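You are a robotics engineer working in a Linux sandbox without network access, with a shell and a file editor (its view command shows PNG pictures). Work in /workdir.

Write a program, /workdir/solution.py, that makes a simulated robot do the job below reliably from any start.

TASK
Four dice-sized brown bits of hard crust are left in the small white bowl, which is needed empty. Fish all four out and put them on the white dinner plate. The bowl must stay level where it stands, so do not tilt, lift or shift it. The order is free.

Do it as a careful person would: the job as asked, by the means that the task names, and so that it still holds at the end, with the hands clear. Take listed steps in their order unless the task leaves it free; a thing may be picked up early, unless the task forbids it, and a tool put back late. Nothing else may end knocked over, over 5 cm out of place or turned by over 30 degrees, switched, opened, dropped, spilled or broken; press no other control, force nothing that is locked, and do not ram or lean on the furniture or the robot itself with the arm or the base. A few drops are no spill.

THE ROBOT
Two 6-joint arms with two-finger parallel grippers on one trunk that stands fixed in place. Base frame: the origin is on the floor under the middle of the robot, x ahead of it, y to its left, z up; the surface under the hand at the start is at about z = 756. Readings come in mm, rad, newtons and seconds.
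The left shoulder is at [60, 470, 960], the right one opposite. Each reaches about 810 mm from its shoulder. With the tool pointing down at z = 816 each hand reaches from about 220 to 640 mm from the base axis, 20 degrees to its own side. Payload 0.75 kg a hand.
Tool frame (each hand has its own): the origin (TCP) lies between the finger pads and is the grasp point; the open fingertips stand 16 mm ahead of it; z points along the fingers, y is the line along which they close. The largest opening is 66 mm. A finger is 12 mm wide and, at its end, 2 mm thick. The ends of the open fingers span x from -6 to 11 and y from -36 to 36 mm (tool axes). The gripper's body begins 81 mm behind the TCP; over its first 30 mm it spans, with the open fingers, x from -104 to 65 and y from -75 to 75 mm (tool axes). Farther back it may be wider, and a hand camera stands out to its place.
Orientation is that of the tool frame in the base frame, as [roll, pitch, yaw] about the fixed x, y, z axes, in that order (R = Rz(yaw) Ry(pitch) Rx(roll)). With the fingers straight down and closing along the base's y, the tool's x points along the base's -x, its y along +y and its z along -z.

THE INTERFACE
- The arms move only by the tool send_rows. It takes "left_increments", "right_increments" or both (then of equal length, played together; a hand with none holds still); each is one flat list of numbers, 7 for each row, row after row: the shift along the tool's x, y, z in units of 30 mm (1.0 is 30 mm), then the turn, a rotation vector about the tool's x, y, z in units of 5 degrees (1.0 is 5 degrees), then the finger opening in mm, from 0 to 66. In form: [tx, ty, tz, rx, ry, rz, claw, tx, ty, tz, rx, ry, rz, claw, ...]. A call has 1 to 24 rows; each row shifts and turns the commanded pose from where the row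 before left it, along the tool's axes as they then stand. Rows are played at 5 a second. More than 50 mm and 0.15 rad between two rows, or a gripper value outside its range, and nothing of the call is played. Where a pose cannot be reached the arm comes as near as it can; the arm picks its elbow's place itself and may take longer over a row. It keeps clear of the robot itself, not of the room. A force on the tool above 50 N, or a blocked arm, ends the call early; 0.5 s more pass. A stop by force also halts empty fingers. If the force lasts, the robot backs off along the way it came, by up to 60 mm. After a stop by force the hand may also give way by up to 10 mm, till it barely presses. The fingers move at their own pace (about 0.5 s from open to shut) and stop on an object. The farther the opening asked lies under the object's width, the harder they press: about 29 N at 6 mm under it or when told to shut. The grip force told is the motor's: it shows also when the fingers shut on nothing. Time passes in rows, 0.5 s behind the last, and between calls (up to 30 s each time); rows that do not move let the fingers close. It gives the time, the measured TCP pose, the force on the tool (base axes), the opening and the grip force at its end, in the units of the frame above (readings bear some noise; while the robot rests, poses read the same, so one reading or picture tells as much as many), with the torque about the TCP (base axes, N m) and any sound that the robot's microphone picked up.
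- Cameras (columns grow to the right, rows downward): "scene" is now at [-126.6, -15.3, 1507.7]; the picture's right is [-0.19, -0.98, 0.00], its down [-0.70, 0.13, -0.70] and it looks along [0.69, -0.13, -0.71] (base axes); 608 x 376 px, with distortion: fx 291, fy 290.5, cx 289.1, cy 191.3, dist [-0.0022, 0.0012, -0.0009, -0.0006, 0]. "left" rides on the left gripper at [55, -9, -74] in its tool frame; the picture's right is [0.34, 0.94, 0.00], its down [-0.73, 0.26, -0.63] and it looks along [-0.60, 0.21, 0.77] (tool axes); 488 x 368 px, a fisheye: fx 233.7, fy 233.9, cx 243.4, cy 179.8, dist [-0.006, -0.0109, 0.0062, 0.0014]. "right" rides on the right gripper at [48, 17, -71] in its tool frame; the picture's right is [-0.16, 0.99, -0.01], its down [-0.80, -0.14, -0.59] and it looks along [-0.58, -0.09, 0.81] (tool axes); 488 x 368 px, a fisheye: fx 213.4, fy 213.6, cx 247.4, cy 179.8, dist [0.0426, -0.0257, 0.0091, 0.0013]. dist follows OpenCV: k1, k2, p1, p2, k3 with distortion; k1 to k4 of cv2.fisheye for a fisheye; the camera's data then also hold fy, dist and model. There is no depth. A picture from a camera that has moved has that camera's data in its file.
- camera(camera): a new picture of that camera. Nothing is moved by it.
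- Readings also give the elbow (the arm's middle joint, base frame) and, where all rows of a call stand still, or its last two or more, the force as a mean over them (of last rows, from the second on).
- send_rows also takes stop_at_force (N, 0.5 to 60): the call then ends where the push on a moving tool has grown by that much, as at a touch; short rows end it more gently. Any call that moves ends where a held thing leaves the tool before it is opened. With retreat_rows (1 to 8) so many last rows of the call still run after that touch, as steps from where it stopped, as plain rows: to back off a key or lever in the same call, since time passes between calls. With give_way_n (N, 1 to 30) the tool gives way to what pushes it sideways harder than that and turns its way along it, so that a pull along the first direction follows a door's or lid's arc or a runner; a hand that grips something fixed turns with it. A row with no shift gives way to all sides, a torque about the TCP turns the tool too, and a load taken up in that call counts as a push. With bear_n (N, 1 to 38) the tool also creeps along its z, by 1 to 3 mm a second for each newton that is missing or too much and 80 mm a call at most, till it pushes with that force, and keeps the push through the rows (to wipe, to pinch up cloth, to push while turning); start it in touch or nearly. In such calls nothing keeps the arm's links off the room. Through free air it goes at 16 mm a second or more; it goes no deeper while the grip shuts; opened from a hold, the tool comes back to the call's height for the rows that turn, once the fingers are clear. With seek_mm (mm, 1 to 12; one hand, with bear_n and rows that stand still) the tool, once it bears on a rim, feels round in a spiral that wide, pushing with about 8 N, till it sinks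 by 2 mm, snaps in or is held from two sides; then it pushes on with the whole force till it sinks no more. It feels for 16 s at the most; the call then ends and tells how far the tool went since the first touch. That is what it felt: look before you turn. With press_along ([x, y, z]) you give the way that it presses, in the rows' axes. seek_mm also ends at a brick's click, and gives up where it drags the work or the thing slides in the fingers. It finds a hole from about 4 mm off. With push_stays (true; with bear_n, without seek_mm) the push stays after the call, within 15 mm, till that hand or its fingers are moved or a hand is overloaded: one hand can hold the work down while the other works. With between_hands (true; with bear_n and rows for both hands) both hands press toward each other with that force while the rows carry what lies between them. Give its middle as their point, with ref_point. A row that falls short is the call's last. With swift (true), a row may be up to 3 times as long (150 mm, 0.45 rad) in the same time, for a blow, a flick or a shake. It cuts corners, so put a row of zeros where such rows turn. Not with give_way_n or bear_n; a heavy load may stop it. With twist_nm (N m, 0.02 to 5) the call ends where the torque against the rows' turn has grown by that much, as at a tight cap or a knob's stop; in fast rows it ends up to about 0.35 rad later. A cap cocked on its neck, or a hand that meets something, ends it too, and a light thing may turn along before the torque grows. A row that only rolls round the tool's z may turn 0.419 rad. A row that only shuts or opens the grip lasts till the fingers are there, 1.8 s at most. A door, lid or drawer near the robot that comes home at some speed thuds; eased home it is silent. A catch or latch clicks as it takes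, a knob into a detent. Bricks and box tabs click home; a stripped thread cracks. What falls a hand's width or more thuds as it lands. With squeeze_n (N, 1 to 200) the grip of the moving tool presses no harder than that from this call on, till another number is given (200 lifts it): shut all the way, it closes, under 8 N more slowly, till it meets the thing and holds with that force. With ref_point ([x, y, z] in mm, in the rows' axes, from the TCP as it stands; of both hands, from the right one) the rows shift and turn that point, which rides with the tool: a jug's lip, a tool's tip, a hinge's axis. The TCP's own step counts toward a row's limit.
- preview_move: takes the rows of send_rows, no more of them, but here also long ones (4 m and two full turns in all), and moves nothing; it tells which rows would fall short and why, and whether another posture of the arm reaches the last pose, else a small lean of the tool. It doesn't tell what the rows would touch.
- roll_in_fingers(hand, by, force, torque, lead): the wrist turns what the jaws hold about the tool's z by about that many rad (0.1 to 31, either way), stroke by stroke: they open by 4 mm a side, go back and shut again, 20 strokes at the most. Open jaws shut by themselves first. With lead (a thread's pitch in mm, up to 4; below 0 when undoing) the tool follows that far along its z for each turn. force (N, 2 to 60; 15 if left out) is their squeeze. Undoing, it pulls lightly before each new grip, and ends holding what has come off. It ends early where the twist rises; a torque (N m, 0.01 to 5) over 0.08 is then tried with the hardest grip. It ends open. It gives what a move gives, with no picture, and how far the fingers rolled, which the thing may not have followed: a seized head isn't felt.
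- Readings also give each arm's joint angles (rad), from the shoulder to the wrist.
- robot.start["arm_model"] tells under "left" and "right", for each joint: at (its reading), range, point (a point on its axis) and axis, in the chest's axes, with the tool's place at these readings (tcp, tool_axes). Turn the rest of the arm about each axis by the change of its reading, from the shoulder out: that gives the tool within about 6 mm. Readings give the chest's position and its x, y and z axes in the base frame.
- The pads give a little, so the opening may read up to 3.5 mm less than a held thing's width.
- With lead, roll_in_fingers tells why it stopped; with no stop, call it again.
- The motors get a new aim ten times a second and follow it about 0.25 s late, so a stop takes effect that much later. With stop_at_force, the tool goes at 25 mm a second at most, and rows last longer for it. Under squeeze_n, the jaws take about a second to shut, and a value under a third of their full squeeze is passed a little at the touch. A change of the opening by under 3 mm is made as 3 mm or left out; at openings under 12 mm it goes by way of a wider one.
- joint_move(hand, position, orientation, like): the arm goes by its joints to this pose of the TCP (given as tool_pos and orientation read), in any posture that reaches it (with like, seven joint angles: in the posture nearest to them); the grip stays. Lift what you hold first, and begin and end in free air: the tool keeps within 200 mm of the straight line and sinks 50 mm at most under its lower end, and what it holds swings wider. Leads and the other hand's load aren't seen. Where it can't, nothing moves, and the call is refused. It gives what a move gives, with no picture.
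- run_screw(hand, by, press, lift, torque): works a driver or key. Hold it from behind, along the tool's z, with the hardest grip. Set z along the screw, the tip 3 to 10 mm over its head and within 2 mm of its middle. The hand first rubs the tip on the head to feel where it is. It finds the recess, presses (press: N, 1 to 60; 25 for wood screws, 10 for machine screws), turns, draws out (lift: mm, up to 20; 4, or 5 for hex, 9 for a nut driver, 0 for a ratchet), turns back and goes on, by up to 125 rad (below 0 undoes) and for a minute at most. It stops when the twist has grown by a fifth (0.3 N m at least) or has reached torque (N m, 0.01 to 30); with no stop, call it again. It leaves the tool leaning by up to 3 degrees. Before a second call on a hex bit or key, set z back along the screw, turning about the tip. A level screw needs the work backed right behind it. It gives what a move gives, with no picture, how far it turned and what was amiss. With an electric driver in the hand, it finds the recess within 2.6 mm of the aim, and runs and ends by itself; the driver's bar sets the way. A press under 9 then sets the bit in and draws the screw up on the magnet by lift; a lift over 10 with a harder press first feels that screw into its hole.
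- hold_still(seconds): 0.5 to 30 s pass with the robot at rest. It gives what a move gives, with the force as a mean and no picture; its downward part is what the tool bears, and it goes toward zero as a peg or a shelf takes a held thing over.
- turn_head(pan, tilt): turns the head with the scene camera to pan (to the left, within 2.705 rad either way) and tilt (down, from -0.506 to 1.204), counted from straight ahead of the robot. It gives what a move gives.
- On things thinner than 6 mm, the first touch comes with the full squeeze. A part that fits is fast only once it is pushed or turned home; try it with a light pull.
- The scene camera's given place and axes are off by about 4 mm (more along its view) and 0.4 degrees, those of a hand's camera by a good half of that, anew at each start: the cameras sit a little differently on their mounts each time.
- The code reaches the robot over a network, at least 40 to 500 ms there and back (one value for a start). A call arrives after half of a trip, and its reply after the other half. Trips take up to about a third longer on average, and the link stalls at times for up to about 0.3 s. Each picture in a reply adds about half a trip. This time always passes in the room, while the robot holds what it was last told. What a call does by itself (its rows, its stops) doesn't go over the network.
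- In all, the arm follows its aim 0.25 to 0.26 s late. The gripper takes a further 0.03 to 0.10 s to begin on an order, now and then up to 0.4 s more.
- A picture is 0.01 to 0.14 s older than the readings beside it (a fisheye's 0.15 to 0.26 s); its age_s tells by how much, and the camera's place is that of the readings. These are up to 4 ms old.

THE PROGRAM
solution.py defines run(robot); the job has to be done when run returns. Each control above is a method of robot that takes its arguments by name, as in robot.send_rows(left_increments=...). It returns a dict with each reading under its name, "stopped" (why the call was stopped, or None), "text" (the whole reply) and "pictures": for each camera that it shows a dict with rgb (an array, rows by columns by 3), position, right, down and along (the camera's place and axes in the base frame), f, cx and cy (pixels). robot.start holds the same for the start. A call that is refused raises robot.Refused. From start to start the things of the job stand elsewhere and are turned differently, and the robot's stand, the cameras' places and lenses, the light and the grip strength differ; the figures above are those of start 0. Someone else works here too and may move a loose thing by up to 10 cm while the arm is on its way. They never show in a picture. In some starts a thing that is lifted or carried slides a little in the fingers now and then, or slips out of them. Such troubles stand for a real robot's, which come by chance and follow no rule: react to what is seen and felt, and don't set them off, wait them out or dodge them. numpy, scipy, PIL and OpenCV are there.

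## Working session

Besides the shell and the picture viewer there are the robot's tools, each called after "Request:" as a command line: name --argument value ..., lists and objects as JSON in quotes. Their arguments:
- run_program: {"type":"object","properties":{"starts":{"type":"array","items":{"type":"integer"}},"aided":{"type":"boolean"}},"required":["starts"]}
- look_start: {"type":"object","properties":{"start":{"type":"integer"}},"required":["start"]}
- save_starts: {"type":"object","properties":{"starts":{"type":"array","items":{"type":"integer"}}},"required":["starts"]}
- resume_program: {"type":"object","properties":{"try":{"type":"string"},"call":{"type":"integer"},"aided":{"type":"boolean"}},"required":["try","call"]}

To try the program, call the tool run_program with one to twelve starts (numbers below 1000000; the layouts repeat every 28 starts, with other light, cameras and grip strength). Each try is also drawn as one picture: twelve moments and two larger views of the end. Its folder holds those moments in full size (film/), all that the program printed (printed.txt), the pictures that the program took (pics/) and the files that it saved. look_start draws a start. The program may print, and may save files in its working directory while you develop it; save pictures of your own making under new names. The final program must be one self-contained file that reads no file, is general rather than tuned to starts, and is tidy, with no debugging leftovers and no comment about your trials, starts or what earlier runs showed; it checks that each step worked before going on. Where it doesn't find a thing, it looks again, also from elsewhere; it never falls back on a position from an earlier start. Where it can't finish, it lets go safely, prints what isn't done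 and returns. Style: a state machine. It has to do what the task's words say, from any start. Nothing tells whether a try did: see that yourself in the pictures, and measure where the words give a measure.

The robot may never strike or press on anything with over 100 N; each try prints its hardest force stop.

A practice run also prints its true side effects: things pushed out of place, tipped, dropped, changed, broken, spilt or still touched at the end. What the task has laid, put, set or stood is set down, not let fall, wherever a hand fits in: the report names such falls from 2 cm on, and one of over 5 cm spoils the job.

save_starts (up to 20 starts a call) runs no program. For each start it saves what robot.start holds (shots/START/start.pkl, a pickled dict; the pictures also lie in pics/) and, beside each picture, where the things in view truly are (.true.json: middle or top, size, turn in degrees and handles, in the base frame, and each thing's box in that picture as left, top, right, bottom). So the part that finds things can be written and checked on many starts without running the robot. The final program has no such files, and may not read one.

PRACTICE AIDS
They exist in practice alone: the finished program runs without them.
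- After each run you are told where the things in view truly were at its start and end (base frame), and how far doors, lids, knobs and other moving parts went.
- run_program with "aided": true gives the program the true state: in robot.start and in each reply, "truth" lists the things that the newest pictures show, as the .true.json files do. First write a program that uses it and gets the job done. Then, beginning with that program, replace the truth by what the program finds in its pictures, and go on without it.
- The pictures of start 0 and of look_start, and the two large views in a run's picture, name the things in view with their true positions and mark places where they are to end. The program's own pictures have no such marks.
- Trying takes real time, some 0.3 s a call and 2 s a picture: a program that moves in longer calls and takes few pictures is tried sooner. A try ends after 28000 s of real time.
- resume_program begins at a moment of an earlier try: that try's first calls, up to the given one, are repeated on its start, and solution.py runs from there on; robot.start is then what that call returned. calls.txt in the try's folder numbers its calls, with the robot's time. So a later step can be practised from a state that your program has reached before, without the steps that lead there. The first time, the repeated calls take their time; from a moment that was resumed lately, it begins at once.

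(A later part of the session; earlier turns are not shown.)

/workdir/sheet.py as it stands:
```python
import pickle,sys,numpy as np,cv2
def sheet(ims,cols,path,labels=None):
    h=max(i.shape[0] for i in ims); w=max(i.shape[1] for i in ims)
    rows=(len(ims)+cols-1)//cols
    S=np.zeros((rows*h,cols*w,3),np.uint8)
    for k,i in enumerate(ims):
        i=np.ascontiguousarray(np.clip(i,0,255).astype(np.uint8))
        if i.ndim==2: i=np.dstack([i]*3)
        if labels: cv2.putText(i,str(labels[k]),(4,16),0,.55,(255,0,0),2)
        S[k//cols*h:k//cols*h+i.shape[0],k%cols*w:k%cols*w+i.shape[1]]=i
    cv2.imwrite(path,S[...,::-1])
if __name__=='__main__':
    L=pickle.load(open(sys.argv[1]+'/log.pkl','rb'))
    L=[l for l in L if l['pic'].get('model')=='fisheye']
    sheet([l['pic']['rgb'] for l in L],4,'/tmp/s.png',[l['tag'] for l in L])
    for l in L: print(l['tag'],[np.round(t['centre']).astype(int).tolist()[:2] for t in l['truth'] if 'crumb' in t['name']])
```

```bash
cd /workdir && cat src/d_arm.py src/e_plan.py
```

```text
# ---------------------------------------------------------------- the arm

class Interrupted(Exception):
    """A move ended early or could not be made."""


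class Kinematics:
    """The arm's links, at first as the robot describes them."""

    def __init__(self, start, side):
        model = start["arm_model"][side]
        chest, chest_axes = np.array(start["chest position"]), np.array(start["chest axes"])
        self.zero = np.array(model["at"])[JOINTS]
        self.limits = np.array(model["range"])[JOINTS]
        self.points = np.array(model["point"])[JOINTS] @ chest_axes + chest
        self.directions = np.array(model["axis"])[JOINTS] @ chest_axes
        self.directions /= length(self.directions)[:, None]
        self.axes = Rotation.from_matrix((np.array(model["tool_axes"]) @ chest_axes).T).as_matrix()
        self.tip = np.array(model["tcp"]) @ chest_axes + chest + self.axes @ TIP
        stretched, points, _ = self.chain(np.array([0, 0, LEAST_ELBOW_BEND, 0, 0, 0]))
        self.shoulder = at_height(points[0, :2], points[1, 2])
        self.reach = length(points[4] - self.shoulder)
        self.hand_length = length(stretched.tip - points[4])

    def chain(self, joints):
        rotation, shift, points, directions = np.eye(3), np.zeros(3), [], []
        steps = turn(self.directions * (joints - self.zero)[:, None])
        for point, direction, step in zip(self.points, self.directions, steps):
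            points.append(rotation @ point + shift)
            directions.append(rotation @ direction)
            shift = shift + rotation @ (point - step @ point)
            rotation = rotation @ step
        return Pose(rotation @ self.tip + shift, rotation @ self.axes), np.array(points), np.array(directions)

    def solve(self, goal, joints):
        """Joint angles for a pose, near the given ones."""
        for _ in range(40):
            pose, points, directions = self.chain(joints)
            error = np.r_[goal.tip - pose.tip, turn_vector(goal.axes @ pose.axes.T)]
            jacobian = np.c_[np.cross(directions, pose.tip - points), directions].T
            change = np.linalg.lstsq(jacobian, error, rcond=None)[0]
            size = np.abs(change).max()
            joints = np.clip(joints + change * 0.4 / max(size, 0.4), *self.limits.T)
            if size < 1e-5:
                return joints
        raise Interrupted("out of reach")

    def levers(self, joints):
        """How far the fingertips move for a turn of each joint."""
        pose, points, directions = self.chain(joints)
        return np.cross(directions, pose.tip - points)

    def correct(self, joints, tilt):
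        """Shifts the joints' zeros so that the hand leans by tilt more about its fingertips at these readings."""
        pose = self.chain(joints)[0]
        self.zero[:5] -= (self.solve(Pose(pose.tip, leaning(tilt) @ pose.axes), joints) - joints)[:5]

    def outward(self, xy):
        return bearing(xy - self.shoulder[:2])

    def overreach(self, pose):
        wrist = pose.tip - self.hand_length * pose.axes[..., 2]
        return length(wrist - self.shoulder) - self.reach

    def within_reach(self, pose, ahead=0.0):
        """The pose leant toward the shoulder as far as the arm's length asks, about a point ahead of the tips."""
        pivot, inward = pose.tip + ahead * pose.axes[:, 2], -unit(self.outward(pose.xy))
        for _ in range(16):
            excess = min(self.overreach(pose) / (self.hand_length + ahead), 0.1)
            if excess < 0.001:
                break
            axes = leaning(excess * inward) @ pose.axes
            pose = Pose(pivot - ahead * axes[:, 2], axes)
        return pose

    def upright(self, xy, z, heading, ahead=0.0):
        outward = self.outward(xy)
        heading = outward + np.clip(wrap(heading - outward), -MOST_ROLL, MOST_ROLL)
        return self.within_reach(Pose(at_height(xy, z), pointing_down(heading)), ahead)

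    def roll(self, pose):
        return wrap(pose.heading - self.outward(pose.xy))

    def line(self, start, goal, parts):
        """Poses on the straight way, turning the way round that keeps the wrist off its stop."""
        first, last = (np.r_[pose.tip, self.roll(pose), pose.lean] for pose in (start, goal))
        way = first + np.outer(parts, last - first)
        return Pose(way[:, :3], pointing_down(self.outward(way[:, :2]) + way[:, 3], way[:, 4:]))


class Friction:
    """Where the joints come to rest: at aim + lag turning forward, at aim + lag + play turning back.

    Both figures are refined from the readings by a small Kalman filter for each joint.
    """

    def __init__(self, model):
        self.model = model
        self.figures = np.array([[-3.3, 6.6], [-6, 43], [-11, 17], [-3, 6], [-3, 12], [-2.5, 5]]) / 1000
        spread = np.array([[3, 2], [6, 8], [7, 5], [3, 2], [4, 3], [3, 2]]) / 1000
        self.doubt = np.array([np.diag(row ** 2) for row in spread])

    def weights(self, joints, direction):
        wrist = self.model.chain(joints)[1][4]
        load = np.ones(6)
        load[SHOULDER] = 0.15 + 0.85 * length(wrist[:2] - self.model.shoulder[:2]) / 520
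        return np.c_[np.ones(6), load * (1 - direction) / 2]

    def lag(self, joints, direction):
        return (self.weights(joints, direction) * self.figures).sum(1)

    def learn(self, joints, direction, surprise):
        weights = self.weights(joints, direction)
        for i in np.flatnonzero(direction):
            self.doubt[i] += np.diag([0.4 * JITTER[i], 0.2 * JITTER[i]]) ** 2
            link = self.doubt[i] @ weights[i]
            variance = weights[i] @ link + JITTER[i] ** 2
            limit = 3 * np.sqrt(variance)
            self.figures[i] += link / variance * np.clip(surprise[i], -limit, limit)
            self.doubt[i] -= np.outer(link, link) / variance


@dataclass
class Shot:
    """A hand camera's picture as it is told, with the readings that go with it."""
    view: View
    joints: np.ndarray
    opening: float


class Arm:
    """One arm with its gripper and camera. told is the arm as the robot takes it to be, model as it is."""

    def __init__(self, robot, side):
        self.robot, self.side = robot, side
        self.told, self.model = Kinematics(robot.start, side), Kinematics(robot.start, side)
        self.model.limits[ELBOW, 0] = LEAST_ELBOW_BEND / 2
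        self.friction = Friction(self.told)
        self.joints, self.opening, self.grip_force = self.read(robot.start)
        self.aim, self.aim_lost = self.joints.copy(), np.zeros(6, bool)
        self.direction = np.zeros(6)
        self.pressed = 0.0
        self.claw = WIDE_OPEN
        self.camera_shift, self.evidence = np.zeros(3), 0.0

    def read(self, reply):
        axes = Rotation.from_euler("xyz", reply[f"{self.side}_orientation"]).as_matrix()
        pose = Pose(np.array(reply[f"{self.side}_tool_pos"]) + axes @ TIP, axes)
        joints = self.told.solve(pose, np.array(reply[f"{self.side}_joint angles"])[JOINTS])
        return joints, reply[f"{self.side}_opening"], reply[f"{self.side}_grip_force"]

    @property
    def pose(self):
        return self.model.chain(self.joints)[0]

    @property
    def pinching(self):
        return self.claw in (SIDE_PINCH, END_PINCH)

    @property
    def holding(self):
        return self.pinching and self.opening > self.claw + 0.3 and self.grip_force > 1

    def shoot(self):
        shot = Shot(View(self.robot.camera(camera=self.side)["pictures"][self.side]), self.joints, self.opening)
        if not self.pinching:
            self.refine_mount(shot)
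        return shot

    def refine_mount(self, shot):
        """Where the fingers show in the pictures tells how the camera sits on its mount."""
        view, told = copy(shot.view), self.told.chain(shot.joints)[0]
        sight, shifts = told.tip - view.position, disc(np.zeros(2), 20, 1.0)
        advances, evidence = np.outer(np.arange(-10, 15, 1.5), sight / length(sight)), []
        for advance in advances:
            view.position = shot.view.position + advance
            evidence.append(finger_evidence(view, told, shot.opening, shifts))
        self.evidence += np.maximum(evidence, 0) ** 2
        along, across = np.unravel_index(np.argmax(self.evidence), self.evidence.shape)
        view.position = shot.view.position + advances[along]
        sideways = view.pixel_size(told.tip) * view.axes[:, :2] @ shifts[across]
        self.camera_shift = (advances[along] - sideways) @ told.axes

    def camera(self, shot):
        """The true place and axes of the hand camera."""
        told, pose = self.told.chain(shot.joints)[0], self.model.chain(shot.joints)[0]
        return (pose.tip + pose.axes @ ((shot.view.position - told.tip) @ told.axes + self.camera_shift),
                pose.axes @ told.axes.T @ shot.view.axes)

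    def develop(self, shot):
        view = copy(shot.view)
        view.position, view.axes = self.camera(shot)
        fingers = finger_mask(view, self.model.chain(shot.joints)[0], shot.opening)
        view.hidden = cv2.dilate(np.maximum(view.hidden, fingers), round_kernel(3))
        return view

    def look(self):
        return self.develop(self.shoot())

    def play(self, aims, rest=0, **options):
        rows, last = [], self.told.chain(self.aim)[0]
        for aim in aims:
            first, goal = last, self.told.chain(aim)[0]
            parts = int(max(length(goal.tip - first.tip) / 45, first.angle_to(goal) / 0.145)) + 1
            for part in range(1, parts + 1):
                pose = first.toward(goal, part / parts)
                shift = last.axes.T @ (pose.tip - last.tip - (pose.axes - last.axes) @ TIP)
                rows.append([*shift / 30, *np.degrees(turn_vector(last.axes.T @ pose.axes)) / 5, self.claw])
                last = pose
            self.aim = aim.copy()
        rows += [[0] * 6 + [self.claw]] * rest
        for first in range(0, len(rows), 24):
            numbers = [float(value) for row in rows[first:first + 24] for value in row]
            try:
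                reply = self.robot.send_rows(**{f"{self.side}_increments": numbers}, **options)
                self.joints, self.opening, self.grip_force = self.read(reply)
                trouble = reply["stopped"] or next((key for key in reply if "out of reach" in key), None)
            except self.robot.Refused as refusal:
                trouble = f"refused: {refusal}"
            if trouble:
                self.aim, self.aim_lost[:], self.direction[:] = self.joints.copy(), True, 0
                raise Interrupted(trouble)

    def follow(self, path, rest, free):
        """Runs through a list of joint angles; free says that nothing can be touched on the way."""
        direction, turned_at, lag, aims = np.zeros(6), self.joints, self.joints - self.aim, []
        for joints in path:
            moves = np.abs(joints - turned_at) > 0.4 * JITTER
            direction = np.where(moves, np.sign(joints - turned_at), direction)
            turned_at = np.where(moves, joints, turned_at)
            lag = np.where(direction != 0, self.friction.lag(joints, direction), lag)
            aims.append(joints - lag)
        self.play(aims, rest)
        self.direction = np.where(direction != 0, direction, self.direction)
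        if free:
            surprise = self.joints - self.aim - self.friction.lag(self.joints, direction)
            found = self.aim_lost & (direction != 0)
            self.aim[found] += surprise[found]
            self.aim_lost &= ~found
            self.friction.learn(self.joints, direction * ~found, surprise)

    def move(self, goal, speed=120.0, rest=0, free=True, ceiling=None):
        """Goes straight to a pose; ceiling gives for each place the height to stay under."""
        model, start, joints, path = self.model, self.pose, self.joints, []
        angle = np.hypot(model.roll(goal) - model.roll(start), 2 * length(goal.lean - start.lean))
        count = int(5 * max(length(goal.tip - start.tip) / speed, angle / 0.6)) + 1
        for pose in model.line(start, goal, (1 - np.cos(np.pi * np.arange(1, count + 1) / count)) / 2):
            pose = model.within_reach(pose.at(min(pose.z, ceiling(pose.xy))) if ceiling else pose)
            joints = model.solve(pose, joints)
            path.append(joints)
        self.follow(path, rest, free)

    def rise(self, z, speed=120.0):
        if self.pose.z < z - 5:
            self.move(self.model.within_reach(self.pose.at(z)), speed)

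    def grip(self, opening, gently=True):
        self.claw = float(min(opening, WIDE_OPEN))
        self.play([], rest=1, squeeze_n=SQUEEZE if gently else 200)

    def nudge(self, lift, strain, xy=None):
        """A small step: the shoulder lifts the fingertips, the wrist steers them to xy, the elbow rests.

        strain says how far the shoulder's friction is taken up: 1 is about to rise, -1 about to sink.
        """
        levers, change, direction = self.model.levers(self.joints), np.zeros(6), self.direction.copy()
        change[SHOULDER] = lift / levers[SHOULDER, 2]
        direction[[SHOULDER, ELBOW]] = strain * np.sign(levers[SHOULDER, 2]), 0
        direction[WRIST] = 0
        if xy is not None:
            miss = xy - self.pose.xy
            for joint, angle in zip(WRIST, np.linalg.lstsq(levers[WRIST, :2].T, miss, rcond=0.2)[0]):
                if abs(angle) > JITTER[joint]:
                    change[joint], direction[joint] = 0.7 * angle, np.sign(angle)
        slack = self.friction.lag(self.joints, self.direction) - self.friction.lag(self.joints, direction)
        self.direction = direction
        self.play([self.aim + change + slack])

    def creep_down(self, goal, known=False):
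        """Steps down to a floor that is known or only expected to be at the goal, steering while clear of it.

        A floor shows in that the hand is held up for longer than the shoulder's friction explains.
        """
        levers = self.model.levers(self.joints)
        xy = goal.xy + 2 * levers[SHOULDER, :2] / levers[SHOULDER, 2]
        step = 1.4 * max(1, abs(levers[SHOULDER, 2]) / 440) ** 2
        stalls, moving = 0, False
        self.nudge(0, -1, None if known else xy)
        while self.pose.z > goal.z - 20:
            before = self.joints
            self.nudge(-step, -1, xy if self.pose.z > goal.z + 3 and not (stalls or known) else None)
            sunk = (levers[:, 2] * (before - self.joints))[[SHOULDER, ELBOW]].sum()
            stalls = 0 if sunk > 0.35 * step else stalls + 1
            moving |= not stalls
            if stalls >= (2 if moving else 4) or known and self.pose.z < goal.z + 0.4:
                self.pressed = min(stalls, 2) * step
                return
        raise Interrupted("no floor was felt")

    def lift_off(self, height):
        """Lifts the fingertips off what they touch with the shoulder alone, so that they do not scrape."""
        z = self.pose.z
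        self.nudge(self.pressed + height, 0.6)
        self.pressed = 0.0
        for _ in range(12):
            if self.pose.z > z + height:
                break
            self.nudge(1.2 + height / 2, 0.6)
        self.direction[SHOULDER] = np.sign(self.direction[SHOULDER])

    def skimming(self, stroke):
        """Aims that sweep the fingertips along a floor, rising a little so as not to jam what they push."""
        count, movers = int(length(stroke) / 3.5) + 1, [SHOULDER, *WRIST]
        step, change, aims = at_height(stroke, 2.0) / count, np.zeros(6), []
        for _ in range(count):
            change[movers] += np.linalg.lstsq(self.model.levers(self.joints + change)[movers].T, step, rcond=0.08)[0]
            aims.append(self.aim + change)
        return aims


# ---------------------------------------------------------------- planning

def shortfall(value, wanted, scale):
    return (np.maximum(wanted - value, 0) / scale) ** 2


class Clutter:
    """Bulky things beyond the bowl that stay dark in all pictures. They are taken to be tall."""
    HALF, STEP = 660.0, 6.0

    def __init__(self, views, bowl, plate, table):
        self.centre, self.top = (bowl.xy + plate.xy) / 2, table + TALL
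        xy, eye = grid(self.centre, self.HALF, self.STEP), views[0].position
        light = np.max([sample(view.light, view.project(at_height(xy, table)), 255) for view in views], axis=0)
        dark = light < 0.5 * np.percentile(light[length(xy - self.centre) < 250], 70)
        dark &= (length(xy - eye[:2]) > length(bowl.xy - eye[:2]) + 20) & ~bowl.holds(xy) & ~plate.holds(xy)
        bulky = ndimage.binary_opening(dark, round_kernel(5))
        bulky[0, 0] = True
        self.distance = ndimage.distance_transform_edt(~bulky) * self.STEP
        # A part that overhangs can only be where the camera does not see through to something light.
        scales = 1 - np.linspace(0.6, 1, 5) * TALL / (eye[2] - table)
        aloft = np.min([scale * self.beside(eye[:2] + (xy - eye[:2]) / scale) for scale in scales], axis=0)
        self.distance = np.clip(aloft, self.distance - OVERHANG, self.distance)
        self.distance -= ndimage.distance_transform_edt(self.distance < 1) * self.STEP / 2

    def beside(self, xy):
        return sample(self.distance, (xy - self.centre + self.HALF) / self.STEP)

    def clearance(self, points):
        return np.where(points[..., 2] > self.top, np.inf, self.beside(points[..., :2])).min(-1)


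@dataclass
class Plan:
    """How to get at a bit: the pose with a fingertip on the floor, and the opening to come down with.

    With a stroke, the shut fingers rake the bit that far; without, they pinch it.
    """
    bit: Bit
    floor: float
    pose: Pose
    width: float
    opening: float
    stroke: np.ndarray | None
    cost: float
    slipped: bool = False

    @cached_property
    def pinch(self):
        return END_PINCH if abs(np.sin(self.pose.heading - self.bit.direction)) > 0.8 else SIDE_PINCH

    @property
    def snug(self):
        """The opening from which the pinch begins."""
        return max(1.15 * self.width, self.pinch + 8.1)

    def hang(self, axes):
        """How far the pinched bit reaches below the fingertips when the tool has these axes."""
        held = (at_height(self.bit.points, self.floor) - self.pose.tip) @ self.pose.axes
        return BIT_SAG - (held @ axes[2]).min()


class Planner:
    """Chooses poses in which the whole hand keeps clear of the dishes and the clutter."""

    def __init__(self, arm, bowl, plate, clutter):
        self.arm, self.bowl, self.plate, self.clutter = arm, bowl, plate, clutter
        self.drags = np.zeros(2)

    def room(self, poses, opening):
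        fingers, palm = poses.place(finger_edges(opening)), poses.place(palm_edges())
        gaps = [palm[..., 2].min(-1) - self.plate.rim]
        for dish in (self.bowl, self.plate):
            gaps += [dish.clearance(fingers, dish.holds(poses.xy)[..., None]),
                     dish.clearance(palm, False)]
        return np.min(gaps, axis=0)

    def headroom(self, poses):
        edges = palm_edges()[::2]
        return self.clutter.clearance(poses.place(np.concatenate([edges, edges - [0, 0, 45]])))

    def pose_cost(self, poses, headings, opening):
        model = self.arm.model
        room, headroom = self.room(poses, opening), self.headroom(poses)
        roll = wrap(headings - model.outward(poses.xy))
        cost = (shortfall(room, 6, 1.5) + shortfall(headroom, 45, 12) + 40 * (headroom < 18)
                + shortfall(-model.overreach(poses), 25, 20)
                + 0.25 * np.abs(roll - model.roll(self.arm.pose)))
        possible = (room > 1) & (headroom > -20) & (np.abs(roll) < MOST_ROLL) & (model.overreach(poses) < 1)
        return np.where(possible, cost, np.inf)

    @staticmethod
    def tried(bit, heading, raking):
        """What it costs to repeat an attempt that left the bit at this place, or a hold that slipped."""
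        cost = 0.0
        for plan in bit.attempts:
            if length(plan.bit.xy - bit.xy) < 14 and raking == (plan.stroke is not None):
                cost += 2 + 5 * np.cos(heading - plan.pose.heading) ** 2
            if plan.slipped and not raking:
                cost += 9 * np.cos(heading - bit.direction - plan.pose.heading + plan.bit.direction) ** 2
        return cost

    def choices(self, bit, others, heading, leans):
        """Place, width, opening, stroke and the cost at each lean, for all that can be done at this heading."""
        frame = unit(heading + np.array([0, np.pi / 2]))
        xy, width = bit.between_fingers(frame)

        def crowding(middle, half):
            return sum(shortfall(np.max(np.abs((other.points[::7] - middle) @ frame.T) - half, axis=1).min(), 4, 2)
                       for other in others)

        askew = abs(wrap(2 * (heading - bit.direction))) / 2
        by_sides = 10 * bit.stubby + (askew / 0.36) ** 2
        by_ends = 4.5 * (1 - bit.stubby) + ((np.pi / 2 - askew) / 0.24) ** 2
        cost = (min(by_sides, by_ends) + self.tried(bit, heading, False)
                + (leans[:, 0] / (0.3 - 0.1 * askew)) ** 2 + (leans[:, 1] * (width + 9) / 1.6) ** 2)
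        for spare in (13, 10, 7):
            opening = width + spare
            yield xy, width, opening, None, cost + shortfall(spare, 13, 4) + crowding(xy, [8, opening / 2 + 4])
        aside, inward = frame @ (self.bowl.xy - xy)
        if self.bowl.holds(xy) and abs(inward) > 16:
            push = np.sign(inward) * frame[1]
            cost = (RAKE_COST + 12 * max(self.drags @ push, 0) + (aside / 12) ** 2 + self.tried(bit, heading, True)
                    + (length(leans - [0, 0.25 * np.sign(inward)]) / 0.25) ** 2
                    + crowding(xy + inward * frame[1] / 2, [10, (abs(inward) + width) / 2]))
            for gap in (5.5, 3.0, 0.5, -2.0, -4.5):
                yield xy - (width / 2 + gap) * push, width, 0.0, abs(inward) * push, cost + shortfall(gap, 5.5, 3)

    def plan(self, bit, others, floor, stay=False):
        """The best way to get at the bit, or None; stay asks for one near the hand's present turn."""
        leans, best, least = disc(np.zeros(2), 0.62, 0.05), None, MOST_COST
        for heading in self.arm.pose.heading + np.radians(np.arange(-15, 16, 5) if stay else np.arange(0, 360, 10)):
            axes = pointing_down(heading, leans @ unit(heading + np.array([0, np.pi / 2])))
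            for xy, width, opening, stroke, cost in self.choices(bit, others, heading, leans):
                worth = cost < least
                if worth.any():
                    dip = (fingertips(opening) @ axes[worth, 2].T).min(0)
                    poses = Pose(at_height(xy + 0.9 * BIT_HEIGHT * axes[worth, :2, 2], floor - dip), axes[worth])
                    cost = cost[worth] + self.pose_cost(poses, heading, opening)
                    cost[self.arm.model.overreach(poses.at(floor + 28)) > 0] = np.inf
                    if cost.min() < least:
                        least = cost.min()
                        best = Plan(bit, floor, poses[np.argmin(cost)], width, opening, stroke, least)
        return best

    def best_plan(self, bits, floor):
        plans = [self.plan(bit, [other for other in bits if other is not bit], floor) for bit in bits]
        return min(filter(None, plans), key=lambda plan: plan.cost, default=None)

    def route(self, goal, lowest):
        """The poses to pass on the way to the goal: round the clutter if that will do, else over it."""
        model, start = self.arm.model, self.arm.pose
        wanted = min(self.headroom(start), self.headroom(goal), 32) - 5
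        across = unit(bearing(goal.xy - start.xy) + np.pi / 2)
        for z in np.linspace(lowest, self.clutter.top, 7):
            first, last = (model.within_reach(pose.at(max(z, pose.z))) for pose in (start, goal))
            middle = first.toward(last, 0.5)
            detours = [[model.upright(middle.xy + side * across, middle.z, end.heading)]
                       for side in (0, 35, -35, 70, -70) for end in (last, first)]
            for detour in [[]] + detours:
                way = [first, *detour, last]
                legs = (model.line(*leg, np.linspace(0, 1, 24)) for leg in zip(way, way[1:]))
                if all(self.headroom(leg).min() > wanted for leg in legs):
                    return way[int(z < start.z + 8):-1] + [last] * int(z > goal.z + 8) + [goal]
        raise Interrupted("no clear way")

    def placing(self, dish, taken):
        """A pose on the flat of a dish, away from the places that are taken; or None."""
        headings = self.arm.pose.heading + np.radians(np.arange(0, 360, 10))
        best, least = None, np.inf
        for xy in disc(dish.xy, 0.34 * dish.radius, 6.0):
            lean = self.arm.model.upright(xy, dish.floor + 25, 0.0).lean
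            poses = Pose(np.tile(at_height(xy, dish.floor), (len(headings), 1)), pointing_down(headings, lean))
            cost = (self.pose_cost(poses, headings, self.arm.opening) + (length(lean) / 0.3) ** 2
                    + ((length(xy - dish.xy) - 24) / 12) ** 2
                    + sum(shortfall(length(xy - other), 36, 4) for other in taken))
            if cost.min() < least:
                best, least = poses[np.argmin(cost)], cost.min()
        return best
```

```bash
cd /workdir && cat src/f_job.py
```

```text
# ---------------------------------------------------------------- the state machine

class State(Enum):
    LOCATE = auto()
    SURVEY = auto()
    CHECK_BOWL = auto()
    APPROACH = auto()
    ALIGN = auto()
    RAKE = auto()
    DESCEND = auto()
    GRASP = auto()
    LIFT = auto()
    CARRY = auto()
    SET_DOWN = auto()
    CHECK_PLATE = auto()
    SEARCH = auto()
    RECOVER = auto()
    GIVE_UP = auto()
    WITHDRAW = auto()
    DONE = auto()


class Job:
    """Each state is the method of that name; it checks its own outcome and returns the next state."""
    MOST_VISITS = 30

    def __init__(self, robot):
        self.robot = robot
        self.arms = [Arm(robot, side) for side in ("left", "right")]
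        self.scenes = [View(robot.start["pictures"]["scene"])]
        self.bowl, self.plate = ROUGH_BOWL, ROUGH_PLATE
        self.planner = self.plan = self.close_up = self.spot = None
        self.in_bowl, self.on_plate, self.laid, self.slips, self.floors = [], [], [], [], []
        self.vain_searches = 0
        self.visits = Counter()

    def run(self):
        state = State.LOCATE
        while state is not State.DONE:
            self.visits[state] += 1
            if self.visits[state] > self.MOST_VISITS:
                state = State.GIVE_UP
            try:
                state = getattr(self, state.name.lower())()
            except (Interrupted, self.robot.Refused) as trouble:
                print(f"{state.name} was interrupted: {trouble}")
                state = {State.GIVE_UP: State.WITHDRAW, State.WITHDRAW: State.DONE}.get(state, State.RECOVER)

    # ------------------------------------------------------------ helpers

    @property
    def table(self):
        return self.bowl.floor - BASE

    @property
    def low(self):
        """The height at which the fingertips pass just over the bowl."""
        return self.bowl.rim + 22

    @property
    def high(self):
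        """The height from which the hand camera takes in a whole dish."""
        return self.table + 175

    def ceiling(self, xy):
        """A bit is carried as low as the rims allow."""
        return np.interp(length(xy - self.bowl.xy) - self.bowl.radius, [28, 55], [self.low, self.plate.rim + 22])

    def scene(self):
        self.scenes.append(View(self.robot.camera(camera="scene")["pictures"]["scene"]))
        return self.scenes[-1]

    def sight_dishes(self, view):
        """Finds both dishes in a picture of the scene camera."""
        centres = disc(np.zeros(2), 1300, 7.0)
        reach = np.min([length(centres - arm.model.shoulder[:2]) for arm in self.arms], axis=0)
        centres = centres[(reach < 780) & (centres[:, 0] > 150) & view.shows(view.project(at_height(centres, TABLE)))]
        bowl = find_dish(view, ROUGH_BOWL, centres, 0.14)
        plate = bowl and find_dish(view, ROUGH_PLATE, centres[length(centres - bowl.xy) > 140], 0.12)
        if plate:
            self.bowl, self.plate = replace(bowl, side=0.0), plate
        return bool(plate)

    def track(self, dish, view, resize=False):
        """Finds a dish again in a picture of the hand camera, also where it was moved."""
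        found = find_dish(view, dish, disc(dish.xy, 130, 6.0), 0.2 if resize else 0.13)
        if found:
            dish.xy, dish.radius = found.xy, found.radius if resize else dish.radius
        return bool(found)

    def bits_round(self, view, xy, floor):
        """The bits in the bowl, or on the table round a place outside it; the nearest comes first."""
        bits = bits_in(view, self.bowl, floor) if self.bowl.holds(xy) else self.strays(view, xy, 50, floor)
        return sorted(bits, key=lambda bit: length(bit.xy - xy))

    def strays(self, view, xy, radius, table):
        bits = bits_on_table(view, xy, radius, table, [self.bowl, self.plate])
        return [bit for bit in bits if self.planner.clutter.beside(bit.points).mean() > 12]

    def follow_bit(self, floor):
        """Shifts the plan to where the close-up shows its bit on a floor of that height; False if it is gone."""
        plan = self.plan
        bits = self.bits_round(self.close_up, plan.bit.xy, floor)
        if not bits or length(bits[0].xy - plan.bit.xy) > 7:
            return False
        plan.pose.tip += at_height(bits[0].xy - plan.bit.xy, floor - plan.floor)
        plan.bit, plan.floor = replace(bits[0], attempts=plan.bit.attempts), floor
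        return True

    def park(self, arm):
        side = np.sign(arm.model.shoulder[1])
        arm.rise(TABLE + TALL + 20)
        arm.move(arm.model.upright(arm.model.shoulder[:2] + [230, -120 * side], TABLE + TALL + 25, -0.4 * side))

    def travel(self, goal, lowest):
        for pose in self.planner.route(goal, lowest):
            self.arm.move(pose, 150, rest=int(pose is goal))

    def look_at(self, xy, swing=0.0):
        """A picture of that place from high above, after turning the hand by swing."""
        arm, heading = self.arm, self.arm.pose.heading + swing
        if not arm.holding:
            arm.claw = WIDE_OPEN
        self.travel(arm.model.upright(xy + 5 * unit(heading), self.high, heading, self.high - self.table), self.low)
        return arm.look()

    def feel_floor(self, pose):
        """Comes down to a pose that should rest on a floor; gives how much higher it does."""
        self.arm.move(pose.at(pose.z + (9 if len(self.floors) > 1 else 13)), 35, free=False)
        self.arm.creep_down(pose)
        return self.arm.pose.z - pose.z

    def touch_down(self):
        """Sets the fingertips on the floor as planned; the height felt also tells better where the bit is."""
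        floor = self.plan.floor + self.feel_floor(self.plan.pose)
        if self.bowl.holds(self.plan.bit.xy):
            self.note_floor(floor)
        self.follow_bit(floor)

    def holds_well(self):
        """Whether the bit is held neither by a thin edge nor too hard; less is asked after failed attempts."""
        arm, failures = self.arm, sum(plan.slipped for plan in self.plan.bit.attempts)
        return (arm.holding and arm.opening > arm.claw + 3 - 0.6 * failures
                and arm.grip_force < HARD_GRIP + 3 * failures)

    def lay(self, pose):
        """Lowers the held bit to the floor without pressing it there, lets go and rises."""
        arm, pose = self.arm, pose.at(pose.z + self.plan.hang(pose.axes))
        arm.move(pose.at(pose.z + 7), 35, free=False)
        arm.creep_down(pose, known=True)
        arm.grip(arm.opening + 8)
        arm.lift_off(1)
        arm.rise(self.low, 60)

    def put_back(self):
        """Returns a held bit to the bowl."""
        if self.arm.holding:
            self.track(self.bowl, self.look_at(self.bowl.xy))
            spot = self.planner.placing(self.bowl, [])
            if spot:
                self.travel(self.arm.model.within_reach(spot.at(self.low)), self.low)
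                self.lay(spot)

    def calibrate(self, shots):
        """Finds the hand's tilt and the bowl's rim on which shots from different heights agree."""
        arm, bowl = self.arm, self.bowl

        def misses(change, zero, sights):
            arm.model.zero = zero.copy()
            arm.model.correct(shots[1].joints, change[:2] / 100)
            cameras = [arm.camera(shot) for shot in shots]
            rims = [meet_level(eye, rays @ axes.T, bowl.rim + change[4]) for (eye, axes), rays in zip(cameras, sights)]
            return length(np.concatenate(rims) - bowl.xy - change[2:4]) - bowl.radius - change[5]

        for _ in range(3):
            views = [arm.develop(shot) for shot in shots]
            found = [find_dish(view, bowl, disc(bowl.xy, 50, 5.0), 0.2) for view in views]
            if not all(found):
                return False
            sights = [(at_height(rim_edges(view, dish, 5)[0], dish.rim) - view.position) @ view.axes
                      for view, dish in zip(views, found)]
            given, bounds = (arm.model.zero, sights), np.array([9, 9, 80, 80, 30, 15])
            change = least_squares(misses, np.zeros(6), bounds=(-bounds, bounds), loss="soft_l1", args=given).x
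            error = np.percentile(np.abs(misses(change, *given)), 70)
            bowl.xy, bowl.rim, bowl.radius = bowl.xy + change[2:4], bowl.rim + change[4], bowl.radius + change[5]
        table = bowl.rim - BOWL_SHAPE * bowl.radius
        plausible = abs(table - TABLE) < 35 and np.abs(arm.model.zero - arm.told.zero).max() < 0.3
        return plausible and error < 0.7 + 0.7 * self.visits[State.SURVEY]

    def note_floor(self, z):
        self.floors.append(z)
        self.bowl.floor = self.plate.floor = np.median(self.floors)
        self.plate.rim = self.table + PLATE_HEIGHT

    # ------------------------------------------------------------ states

    def locate(self):
        self.put_back()
        self.planner = self.plan = None
        if self.sight_dishes(self.scene()):
            return State.SURVEY
        for arm in self.arms:
            self.park(arm)
        pan, tilt = self.robot.start["head pan, tilt"]
        for direction in (pan, 0.0, 0.8, -0.8):
            self.robot.turn_head(pan=direction, tilt=tilt)
            if self.sight_dishes(self.scene()):
                return State.SURVEY
        return State.GIVE_UP

    def survey(self):
        arm, idle = sorted(self.arms, key=lambda arm: length(arm.model.shoulder[:2] - self.plate.xy))
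        self.arm, top = arm, TABLE + TALL + 10
        self.park(idle)
        self.scene()
        arm.grip(0, gently=False)
        arm.rise(top)
        arm.move(arm.model.upright(self.bowl.xy, top, arm.model.outward(self.bowl.xy)), rest=1)
        self.scene()
        shots = [arm.shoot()]
        if not self.track(self.bowl, arm.develop(shots[0]), resize=True):
            return State.LOCATE
        arm.grip(WIDE_OPEN, gently=False)
        over = Pose(at_height(self.bowl.xy - 12 * unit(arm.pose.heading) - 70 * arm.pose.lean, top), arm.pose.axes)
        for height in (22, 100):
            arm.move(arm.model.within_reach(over.at(self.low + height)), rest=1)
            self.scene()
            shots.append(arm.shoot())
        if not self.calibrate(shots):
            arm.model.zero = arm.told.zero.copy()
            return State.LOCATE
        self.floors = []
        self.note_floor(self.bowl.rim - BOWL_SHAPE * self.bowl.radius + BASE)
        self.planner = Planner(arm, self.bowl, self.plate, Clutter(self.scenes, self.bowl, self.plate, self.table))
        return State.CHECK_BOWL

    def check_bowl(self):
        view = self.look_at(self.bowl.xy)
        if not self.track(self.bowl, view):
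            return State.LOCATE
        if length(self.bowl.xy - self.arm.pose.xy) > 50 + self.arm.model.hand_length * length(self.arm.pose.lean):
            return State.CHECK_BOWL
        self.in_bowl = recognise(bits_in(view, self.bowl, self.bowl.floor), self.in_bowl)
        if not self.in_bowl:
            return State.CHECK_PLATE
        self.plan = self.planner.best_plan(self.in_bowl, self.bowl.floor)
        return State.APPROACH if self.plan else State.SEARCH

    def approach(self):
        plan, before = self.plan, self.bowl.xy
        inside = self.bowl.holds(plan.bit.xy)
        self.travel(self.arm.model.within_reach(plan.pose.at(self.low)), self.arm.pose.z - 30)
        view = self.arm.look()
        if inside and (not self.track(self.bowl, view) or length(self.bowl.xy - before) > 25):
            return State.CHECK_BOWL
        expected = plan.bit.xy + self.bowl.xy - before
        bits = self.bits_round(view, expected, plan.floor)
        if not bits or length(bits[0].xy - expected) > 18:
            return State.CHECK_BOWL
        bits[0].attempts = plan.bit.attempts
        closer = self.planner.plan(bits[0], bits[1:], plan.floor, stay=True)
        if closer and closer.cost < plan.cost + 5:
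            self.plan = closer
            return State.ALIGN
        self.plan = self.planner.plan(bits[0], bits[1:], plan.floor)
        return State.APPROACH if self.plan else State.CHECK_BOWL

    def align(self):
        arm, plan = self.arm, self.plan
        arm.grip(plan.opening, gently=False)
        arm.move(arm.model.within_reach(plan.pose.at(self.low - 10)), 50)
        arm.move(plan.pose.at(plan.pose.z + 26), 50, rest=1)
        self.close_up = arm.look()
        if not self.follow_bit(plan.floor) and self.bowl.holds(plan.bit.xy):
            return State.RECOVER
        return State.DESCEND if plan.stroke is None else State.RAKE

    def rake(self):
        """Draws a bit that lies badly toward the middle of the bowl, but stops if the bowl begins to come along."""
        arm, plan = self.arm, self.plan
        plan.bit.attempts.append(plan)
        self.touch_down()
        arm.lift_off(1.0)
        first, push = arm.look(), unit(bearing(plan.stroke))
        for aim in arm.skimming(plan.stroke):
            arm.play([aim])
            if rim_drift(first, arm.look(), self.bowl, push) > 1.8:
                self.planner.drags += push
                break
        arm.rise(self.low, 60)
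        return State.CHECK_BOWL

    def descend(self):
        """Feels the floor, narrows the fingers just over it, so as not to drag the bowl, and touches again."""
        arm, plan = self.arm, self.plan
        self.touch_down()
        floor = arm.pose.z
        for xy in (plan.pose.xy, None, None):
            if arm.pose.z < floor + 0.7:
                arm.lift_off(0.9)
                arm.nudge(0, 0, xy)
        for spare in (0, 4):
            arm.grip(plan.snug + spare)
            arm.creep_down(arm.pose.at(floor), known=True)
            if arm.pose.z < floor + 1.2:
                break
        return State.GRASP

    def grasp(self):
        self.arm.grip(self.plan.pinch)
        return State.LIFT if self.holds_well() else State.RECOVER

    def lift(self):
        """Tries the hold close over the floor, and draws the bit away from the wall before raising it."""
        arm, plan = self.arm, self.plan
        arm.lift_off(2.5)
        if not self.holds_well():
            return State.RECOVER
        if self.bowl.holds(plan.bit.xy):
            arm.move(arm.pose.at(plan.pose.z + 10), 25, free=False)
            middle = arm.model.upright(self.bowl.xy, plan.pose.z + 15, arm.pose.heading)
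            if self.planner.headroom(middle) > 25:
                arm.move(arm.pose.toward(middle, 0.7), 25, free=False)
        if not self.holds_well():
            return State.RECOVER
        arm.rise(self.low, 50)
        return State.CARRY if arm.holding else State.RECOVER

    def carry(self):
        arm, before = self.arm, self.plate.xy
        self.spot = self.planner.placing(self.plate, [before + place for place in self.on_plate + self.laid])
        if self.spot is None:
            return State.LOCATE
        way = self.planner.route(arm.model.within_reach(self.spot.at(self.low)), self.low)
        level = max(pose.z for pose in [arm.pose, *way]) < self.low + 12 and self.bowl.holds(arm.pose.xy)
        for pose in way:
            arm.move(pose, 110, rest=1, ceiling=self.ceiling if level else None)
        if not arm.holding:
            return State.RECOVER
        if not self.track(self.plate, arm.look()) or length(self.plate.xy - before) > 25:
            return State.CHECK_PLATE
        self.spot.tip[:2] += self.plate.xy - before
        return State.SET_DOWN

    def set_down(self):
        arm, spot = self.arm, self.spot
        spot = arm.model.within_reach(spot.at(spot.z + 28)).at(spot.z)
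        arm.move(spot.at(spot.z + 28), 60, rest=1)
        if has_moved(arm.look(), self.plate):
            return State.CHECK_PLATE
        self.laid.append(spot.xy - self.plate.xy)
        self.lay(spot)
        return State.CHECK_PLATE

    def check_plate(self):
        view = self.look_at(self.plate.xy)
        if not self.track(self.plate, view):
            return State.LOCATE
        self.on_plate = [bit.xy - self.plate.xy for bit in bits_in(view, self.plate, self.plate.floor)]
        if self.arm.holding:
            return State.CARRY
        if self.in_bowl:
            return State.CHECK_BOWL
        return State.WITHDRAW if len(self.on_plate) >= BITS else State.SEARCH

    def search(self):
        """Looks over the table for a bit that fell, each time from another side; then at the dishes again."""
        if self.vain_searches == 6:
            return State.GIVE_UP
        for index, xy in enumerate([*self.slips, (self.bowl.xy + self.plate.xy) / 2]):
            view = self.look_at(xy, 0.0 if index else 1.7)
            self.plan = self.planner.best_plan(self.strays(view, xy, 140, self.table), self.table)
            if self.plan:
                return State.APPROACH
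        self.vain_searches += 1
        return State.CHECK_BOWL

    def recover(self):
        """Lets go of what is still near the floor, and takes the hand up clear of the dishes."""
        arm = self.arm
        if self.plan:
            self.plan.slipped = arm.pinching
            self.plan.bit.attempts.append(self.plan)
            if arm.pinching and arm.pose.z < self.plan.floor + 18:
                arm.grip(self.plan.snug + 2.5)
            elif arm.pinching and not arm.holding:
                self.slips.append(arm.pose.xy)
        arm.rise(max(arm.pose.z + 10, self.low), 60)
        if not self.planner:
            return State.LOCATE
        return State.CARRY if arm.holding else State.CHECK_BOWL

    def give_up(self):
        print(f"Not done: {len(self.on_plate)} of the {BITS} bits were last seen on the plate, "
              f"{len(self.in_bowl)} in the bowl." if self.planner else "Not done: the dishes were not found.")
        self.put_back()
        return State.WITHDRAW

    def withdraw(self):
        self.arm.rise(self.high)
        return State.DONE


def run(robot):
    Job(robot).run()
```

```bash
cd /workdir && cat dev.py; echo ------; cat drop.py; echo -----; cat t_56.py; echo ----; cat show.py; echo ----; cat ps.py; ls runs | tail -20
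```

```text
# ---- development wrapper
import pickle, time
from copy import deepcopy
np.set_printoptions(suppress=True,linewidth=250,precision=1)
class Spy:
    def __init__(s,robot): s.r=robot; s.start=robot.start; s.Refused=robot.Refused; s.last=robot.start; s.LOG=[]; s.J=[]; s.state='-'; s.f=open('trace.txt','w'); s.job=None
    def say(s,*a): print('%6.1f'%s.last['clock'],*a,file=s.f,flush=True)
    def __getattr__(s,n): return getattr(s.r,n)
    def send_rows(s,**k):
        s.last=s.r.send_rows(**k); r=s.last
        extra={k:v for k,v in r.items() if 'sound' in k or 'heard' in k or 'micro' in k}
        if r['stopped'] or extra: s.say('   !!',r['stopped'],extra)
        return r
    def camera(s,camera):
        r=s.r.camera(camera=camera); j=s.job; a=j.arm
        s.LOG.append(dict(tag=s.state,cam=camera,h=a.side,pic=r['pictures'][camera],truth=r.get('truth'),r=s.last,zero=a.model.zero.copy(),shift=a.camera_shift.copy(),bowl=j.bowl and deepcopy(vars(j.bowl)),plate=j.plate and deepcopy(vars(j.plate))))
        s.say('   pic',len(s.LOG)-1,camera); return r
def run(robot):
    if 'scene' not in (robot.start.get('pictures') or {}):
        robot.start['pictures']=robot.camera(camera='scene')['pictures']
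    spy=Spy(robot)
    def wrapm(cls,name,after):
        f=getattr(cls,name)
        def g(self,*a,**k):
            out=f(self,*a,**k); after(self,out,*a,**k); return out
        setattr(cls,name,g)
    def P(p): return f'{p.tip} h{np.degrees(p.heading):.0f} l{np.degrees(unit(p.heading+np.array([0,np.pi/2]))@p.lean)}'
    for st in State:
        if hasattr(Job,st.name.lower()):
            def mk(f,st):
                def g(self): spy.state=st.name; spy.say(st.name); return f(self)
                return g
            setattr(Job,st.name.lower(),mk(getattr(Job,st.name.lower()),st))
    wrapm(Arm,'move',lambda s,o,g,*a,**k: spy.say('   move',P(g),'err',s.pose.tip-g.tip,'F',spy.last[s.side+'_force'],'o',s.opening))
    def pl(s,o,aims,rest=0,**k):
        import sys
        n=sys._getframe(2).f_code.co_name
        if n=='nudge': n=sys._getframe(3).f_code.co_name
        spy.J.append((s.side,n,s.aim.copy(),s.joints.copy(),len(aims),rest))
        T=spy.last.get('truth') or []; C=[t for t in T if 'crumb' in t['name']]; c=min(C,key=lambda t:length(s.pose.tip-t['centre']),default=None)
        if n!='follow' and (len(aims) or rest): spy.say('     ',n,s.pose.tip,spy.last[s.side+'_force'],c and (np.int32(c['centre']).tolist(),c['yaw'],c['tilt'],int(c['size'][0])),[t['centre'][:2] for t in T if t['name']=='small bowl'],'o',s.opening,spy.last[s.side+'_grip_force'])
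    wrapm(Arm,'play',pl)
    wrapm(Job,'calibrate',lambda s,o,*a: spy.say('   calib',o,np.degrees(s.arm.told.zero-s.arm.model.zero),s.arm.camera_shift,s.bowl.xy,'R %.1f rim %.1f err %.2f'%(s.bowl.radius,s.bowl.rim,getattr(s,'error',-1))))
    wrapm(Job,'feel_floor',lambda s,o,*a,**k: spy.say('   felt',o and round(o,1)))
    wrapm(Planner,'plan',lambda s,g,b,*a,**k: spy.say('   plan',b.xy,g and f'{P(g.pose)} o{g.opening:.0f} a{np.degrees(abs(wrap(2*(g.pose.heading-b.direction)))/2):.0f} room {s.room(g.pose,g.opening):.1f} head {s.headroom(g.pose):.0f} ${g.cost:.1f}'))
    def tt(n): return [t for t in (spy.last.get('truth') or []) if n in t['name']]
    S={}
    def B(): return next((np.array(t['centre'][:2]) for t in tt('small bowl')),None)
    def note(m):
        if 'm' in S:
            b=B()
            if b is not None and S['b'] is not None and length(b-S['b'])>0: m+='(%.0f)'%length(b-S['b'])
            S['m']+=m; S['b']=b if b is not None else S['b']
    def crumb(p): return min(tt('crumb'),key=lambda t:length(p.tip-t['centre']),default=None)
    def ff(s,o,p):
        a=s.arm; e=unit(p.heading+np.array([0,np.pi/2]))@(a.pose.xy-p.xy); note(f" f{o:+.0f} e{e[0]:.0f},{e[1]:.0f}")
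    wrapm(Job,'feel_floor',ff)
    def dz(s): return f"{s.pose.z-S.get('z',0):+.1f}"
    def gp(s,o,opening,*a,**k):
        import sys
        c=crumb(s.pose)
        note(f" >{dz(s)} o{s.opening}"+(f" g{s.grip_force:.0f}" if s.grip_force>.6 else '')+(f" t{c['tilt']}" if c and c['tilt']>2 else ''))
    wrapm(Arm,'grip',gp)
    wrapm(Arm,'lift_off',lambda s,o,h: note(f" ^{dz(s)}"+(f" o{s.opening} g{s.grip_force:.0f}" if s.pinching else '')))
    def nd(s,o,*a):
        import sys
        if sys._getframe(2).f_code.co_name=='skim': note(f" {s.pose.z-S['z']:.0f}")
    wrapm(Arm,'nudge',nd)
    ors=Arm.rise
    def rs(s,*a,**k):
        if spy.state=='RAKE' and crumb(s.pose) and B() is not None: note(f" z{dz(s)} s{length(s.pose.xy-spy.job.plan.pose.xy):.0f} r{length(crumb(s.pose)['centre'][:2]-B()):.0f} D{length(spy.job.planner.drags):.1f}")
        return ors(s,*a,**k)
    Arm.rise=rs
    def cd(s,o,*a,**k):
        if 'z' in S: note(f" v{dz(s)}")
        if 'm' in S: S['z']=s.pose.z
    wrapm(Arm,'creep_down',cd)
    def flush(out):
        if 'm' in S: note(f" ={spy.job.arm.opening}"); spy.say(S['m'],{State.CARRY:'ok',State.CHECK_BOWL:'raked'}.get(out,'FAIL'),'B%.0f'%length(S['b']-S['b0']) if S['b0'] is not None else ''); S.clear()
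    od,og=Job.descend,Job.grasp
    ork=Job.rake
    def d2(self):
        p=self.plan.pose; c=crumb(p); l=np.degrees(unit(p.heading+np.array([0,np.pi/2]))@p.lean); out=None
        m=f"G {spy.last['clock']:.0f}s l{l[0]:.0f},{l[1]:.0f} w{self.plan.width:.0f}/{self.plan.opening:.0f} R{self.planner.room(p,self.plan.opening):.0f}"
        if c: m+=f" c{int(c['size'][0])}x{int(c['size'][1])} a{np.degrees(wrap(2*(p.heading-np.radians(c['yaw'])))/2):.0f}"
        m+=f" r{length(self.plan.bit.xy-self.bowl.xy):.0f} ${self.plan.cost:.0f}"
        S.update(m=m,b=B(),b0=B())
        try: out=(od if self.plan.stroke is None else ork)(self); return out
        finally:
            if out is not State.GRASP: flush(out)
    def mk2(f):
        def g(self):
            out=None
            try: out=f(self); return out
            finally:
                if out is not State.LIFT: flush(out)
        return g
    Job.rake=d2
    Job.descend,Job.grasp,Job.lift=d2,mk2(og),mk2(Job.lift)
    G=globals(); fd,fb=find_dish,find_bits
    def fd2(v,d,*a,**k):
        o=fd(v,d,*a,**k); spy.say('   dish',o and f'{o.xy} R{o.radius:.1f} q{o.quality:.2f}'); return o
    def fb2(*a,**k):
        o=fb(*a,**k); spy.say('   bits',*[f'{b.xy}:{len(b.points)//4}' for b in o]); return o
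    G['find_dish'],G['find_bits']=fd2,fb2
    try:
        spy.job=Job(spy); spy.job.run()
        bb=[t['centre'][:2] for l in spy.LOG for t in l['truth'] or [] if t['name']=='small bowl']
        print(' '.join(f'{k.name[:4]}{v}' for k,v in spy.job.visits.items() if k.name in('LOCATE','APPROACH','RAKE','GRASP','SET_DOWN','SEARCH')),'bowl %.0f'%length(np.subtract(bb[-1],bb[0])) if bb else '')
    finally:
        pickle.dump(dict(start=robot.start,log=spy.LOG,J=spy.J),open('log.pkl','wb'))
------

_carry=Job.carry; _n=[0]; _rng=np.random.default_rng()
def carry(s):
    if _n[0]>=DROPS or not s.bowl.holds(s.plan.bit.xy): return _carry(s)
    a=s.arm; d=unit(bearing(s.plate.xy-s.bowl.xy)+ANGLES[_n[0]]); _n[0]+=1
    xy=s.bowl.xy+d*(s.bowl.radius+GAPS[_n[0]-1])
    a.move(a.model.upright(xy,s.low,a.pose.heading),110,ceiling=s.ceiling)
    a.grip(26); a.grip(SIDE_PINCH)
    return State.RECOVER
Job.carry=carry
-----
from lib import *
import json
D=log('058_start56'); l=D['log'][9]; a=Arm(FakeRobot(D['start']),'left'); a.model.zero=l['zero']; q,_,_=a.read(l['r']); told=a.told.chain(q)[0]; v=View(l['pic'])
Rm=told.axes.T@v.axes; pm=(v.position-told.tip)@told.axes
b=dish(l['bowl'])
for n,sh in((334,(0,0)),(346,(10,-8)),(368,(18,-17))):
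    p=json.load(open(f'runs/057_start56/pics/{n}_left.json')); p['rgb']=np.zeros((9,9,3)); w=View(p)
    ax=w.axes@Rm.T; P=Pose(w.position-ax@pm,ax); qq=a.told.solve(P,q); M,pts,_=a.model.chain(qq)
    bb=replace(b,xy=b.xy+sh); G=M.at(b.floor+9)
    print(n,M.tip,'h%.0f'%np.degrees(M.heading),np.degrees(unit(M.heading+np.array([0,np.pi/2]))@M.lean),'fingers %.1f'%bb.clearance(G.place(finger_edges(25)),True),'palm %.1f'%bb.clearance(G.place(palm_edges()),False),'low',G.place(palm_edges())[:,2].min()-b.floor,np.round(qq,2).tolist(),pts[3:5])
----
from lib import *
D=log(sys.argv[1]); L=D['log']; I=[int(a) for a in sys.argv[2:]]
sheet([L[i]['pic']['rgb'] for i in I],min(len(I),3) if len(I)!=4 else 4,'/tmp/s.png',[f'{i} {L[i]["tag"]}' for i in I])
for i in I:
    if L[i]['truth']: print(i,[(np.int32(t['centre']).tolist(),t['yaw'],t['tilt']) for t in tr(L[i]['truth'],'crumb')+tr(L[i]['truth'],'small bowl')])
----
import sys,glob,cv2
from sheet import sheet
run=sys.argv[1]; ims=[];lab=[]
for n in sys.argv[2:]:
    f=[f for f in glob.glob(f'runs/{run}/pics/{int(n):03d}_*.png')][0]
    im=cv2.imread(f)[...,::-1]; ims.append(cv2.resize(im,None,fx=.66,fy=.66,interpolation=cv2.INTER_AREA) if len(sys.argv)>8 else im); lab.append(n)
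sheet(ims,4 if len(ims)>6 else 3,'/tmp/s.png',lab)
057_start57
057_start58
058_start56
059_start56
059_start58
060_start58
061_start58
062_start58
063_start13
063_start29
063_start33
063_start36
063_start38
063_start40
063_start41
063_start47
063_start48
063_start50
063_start57
063_start58
```

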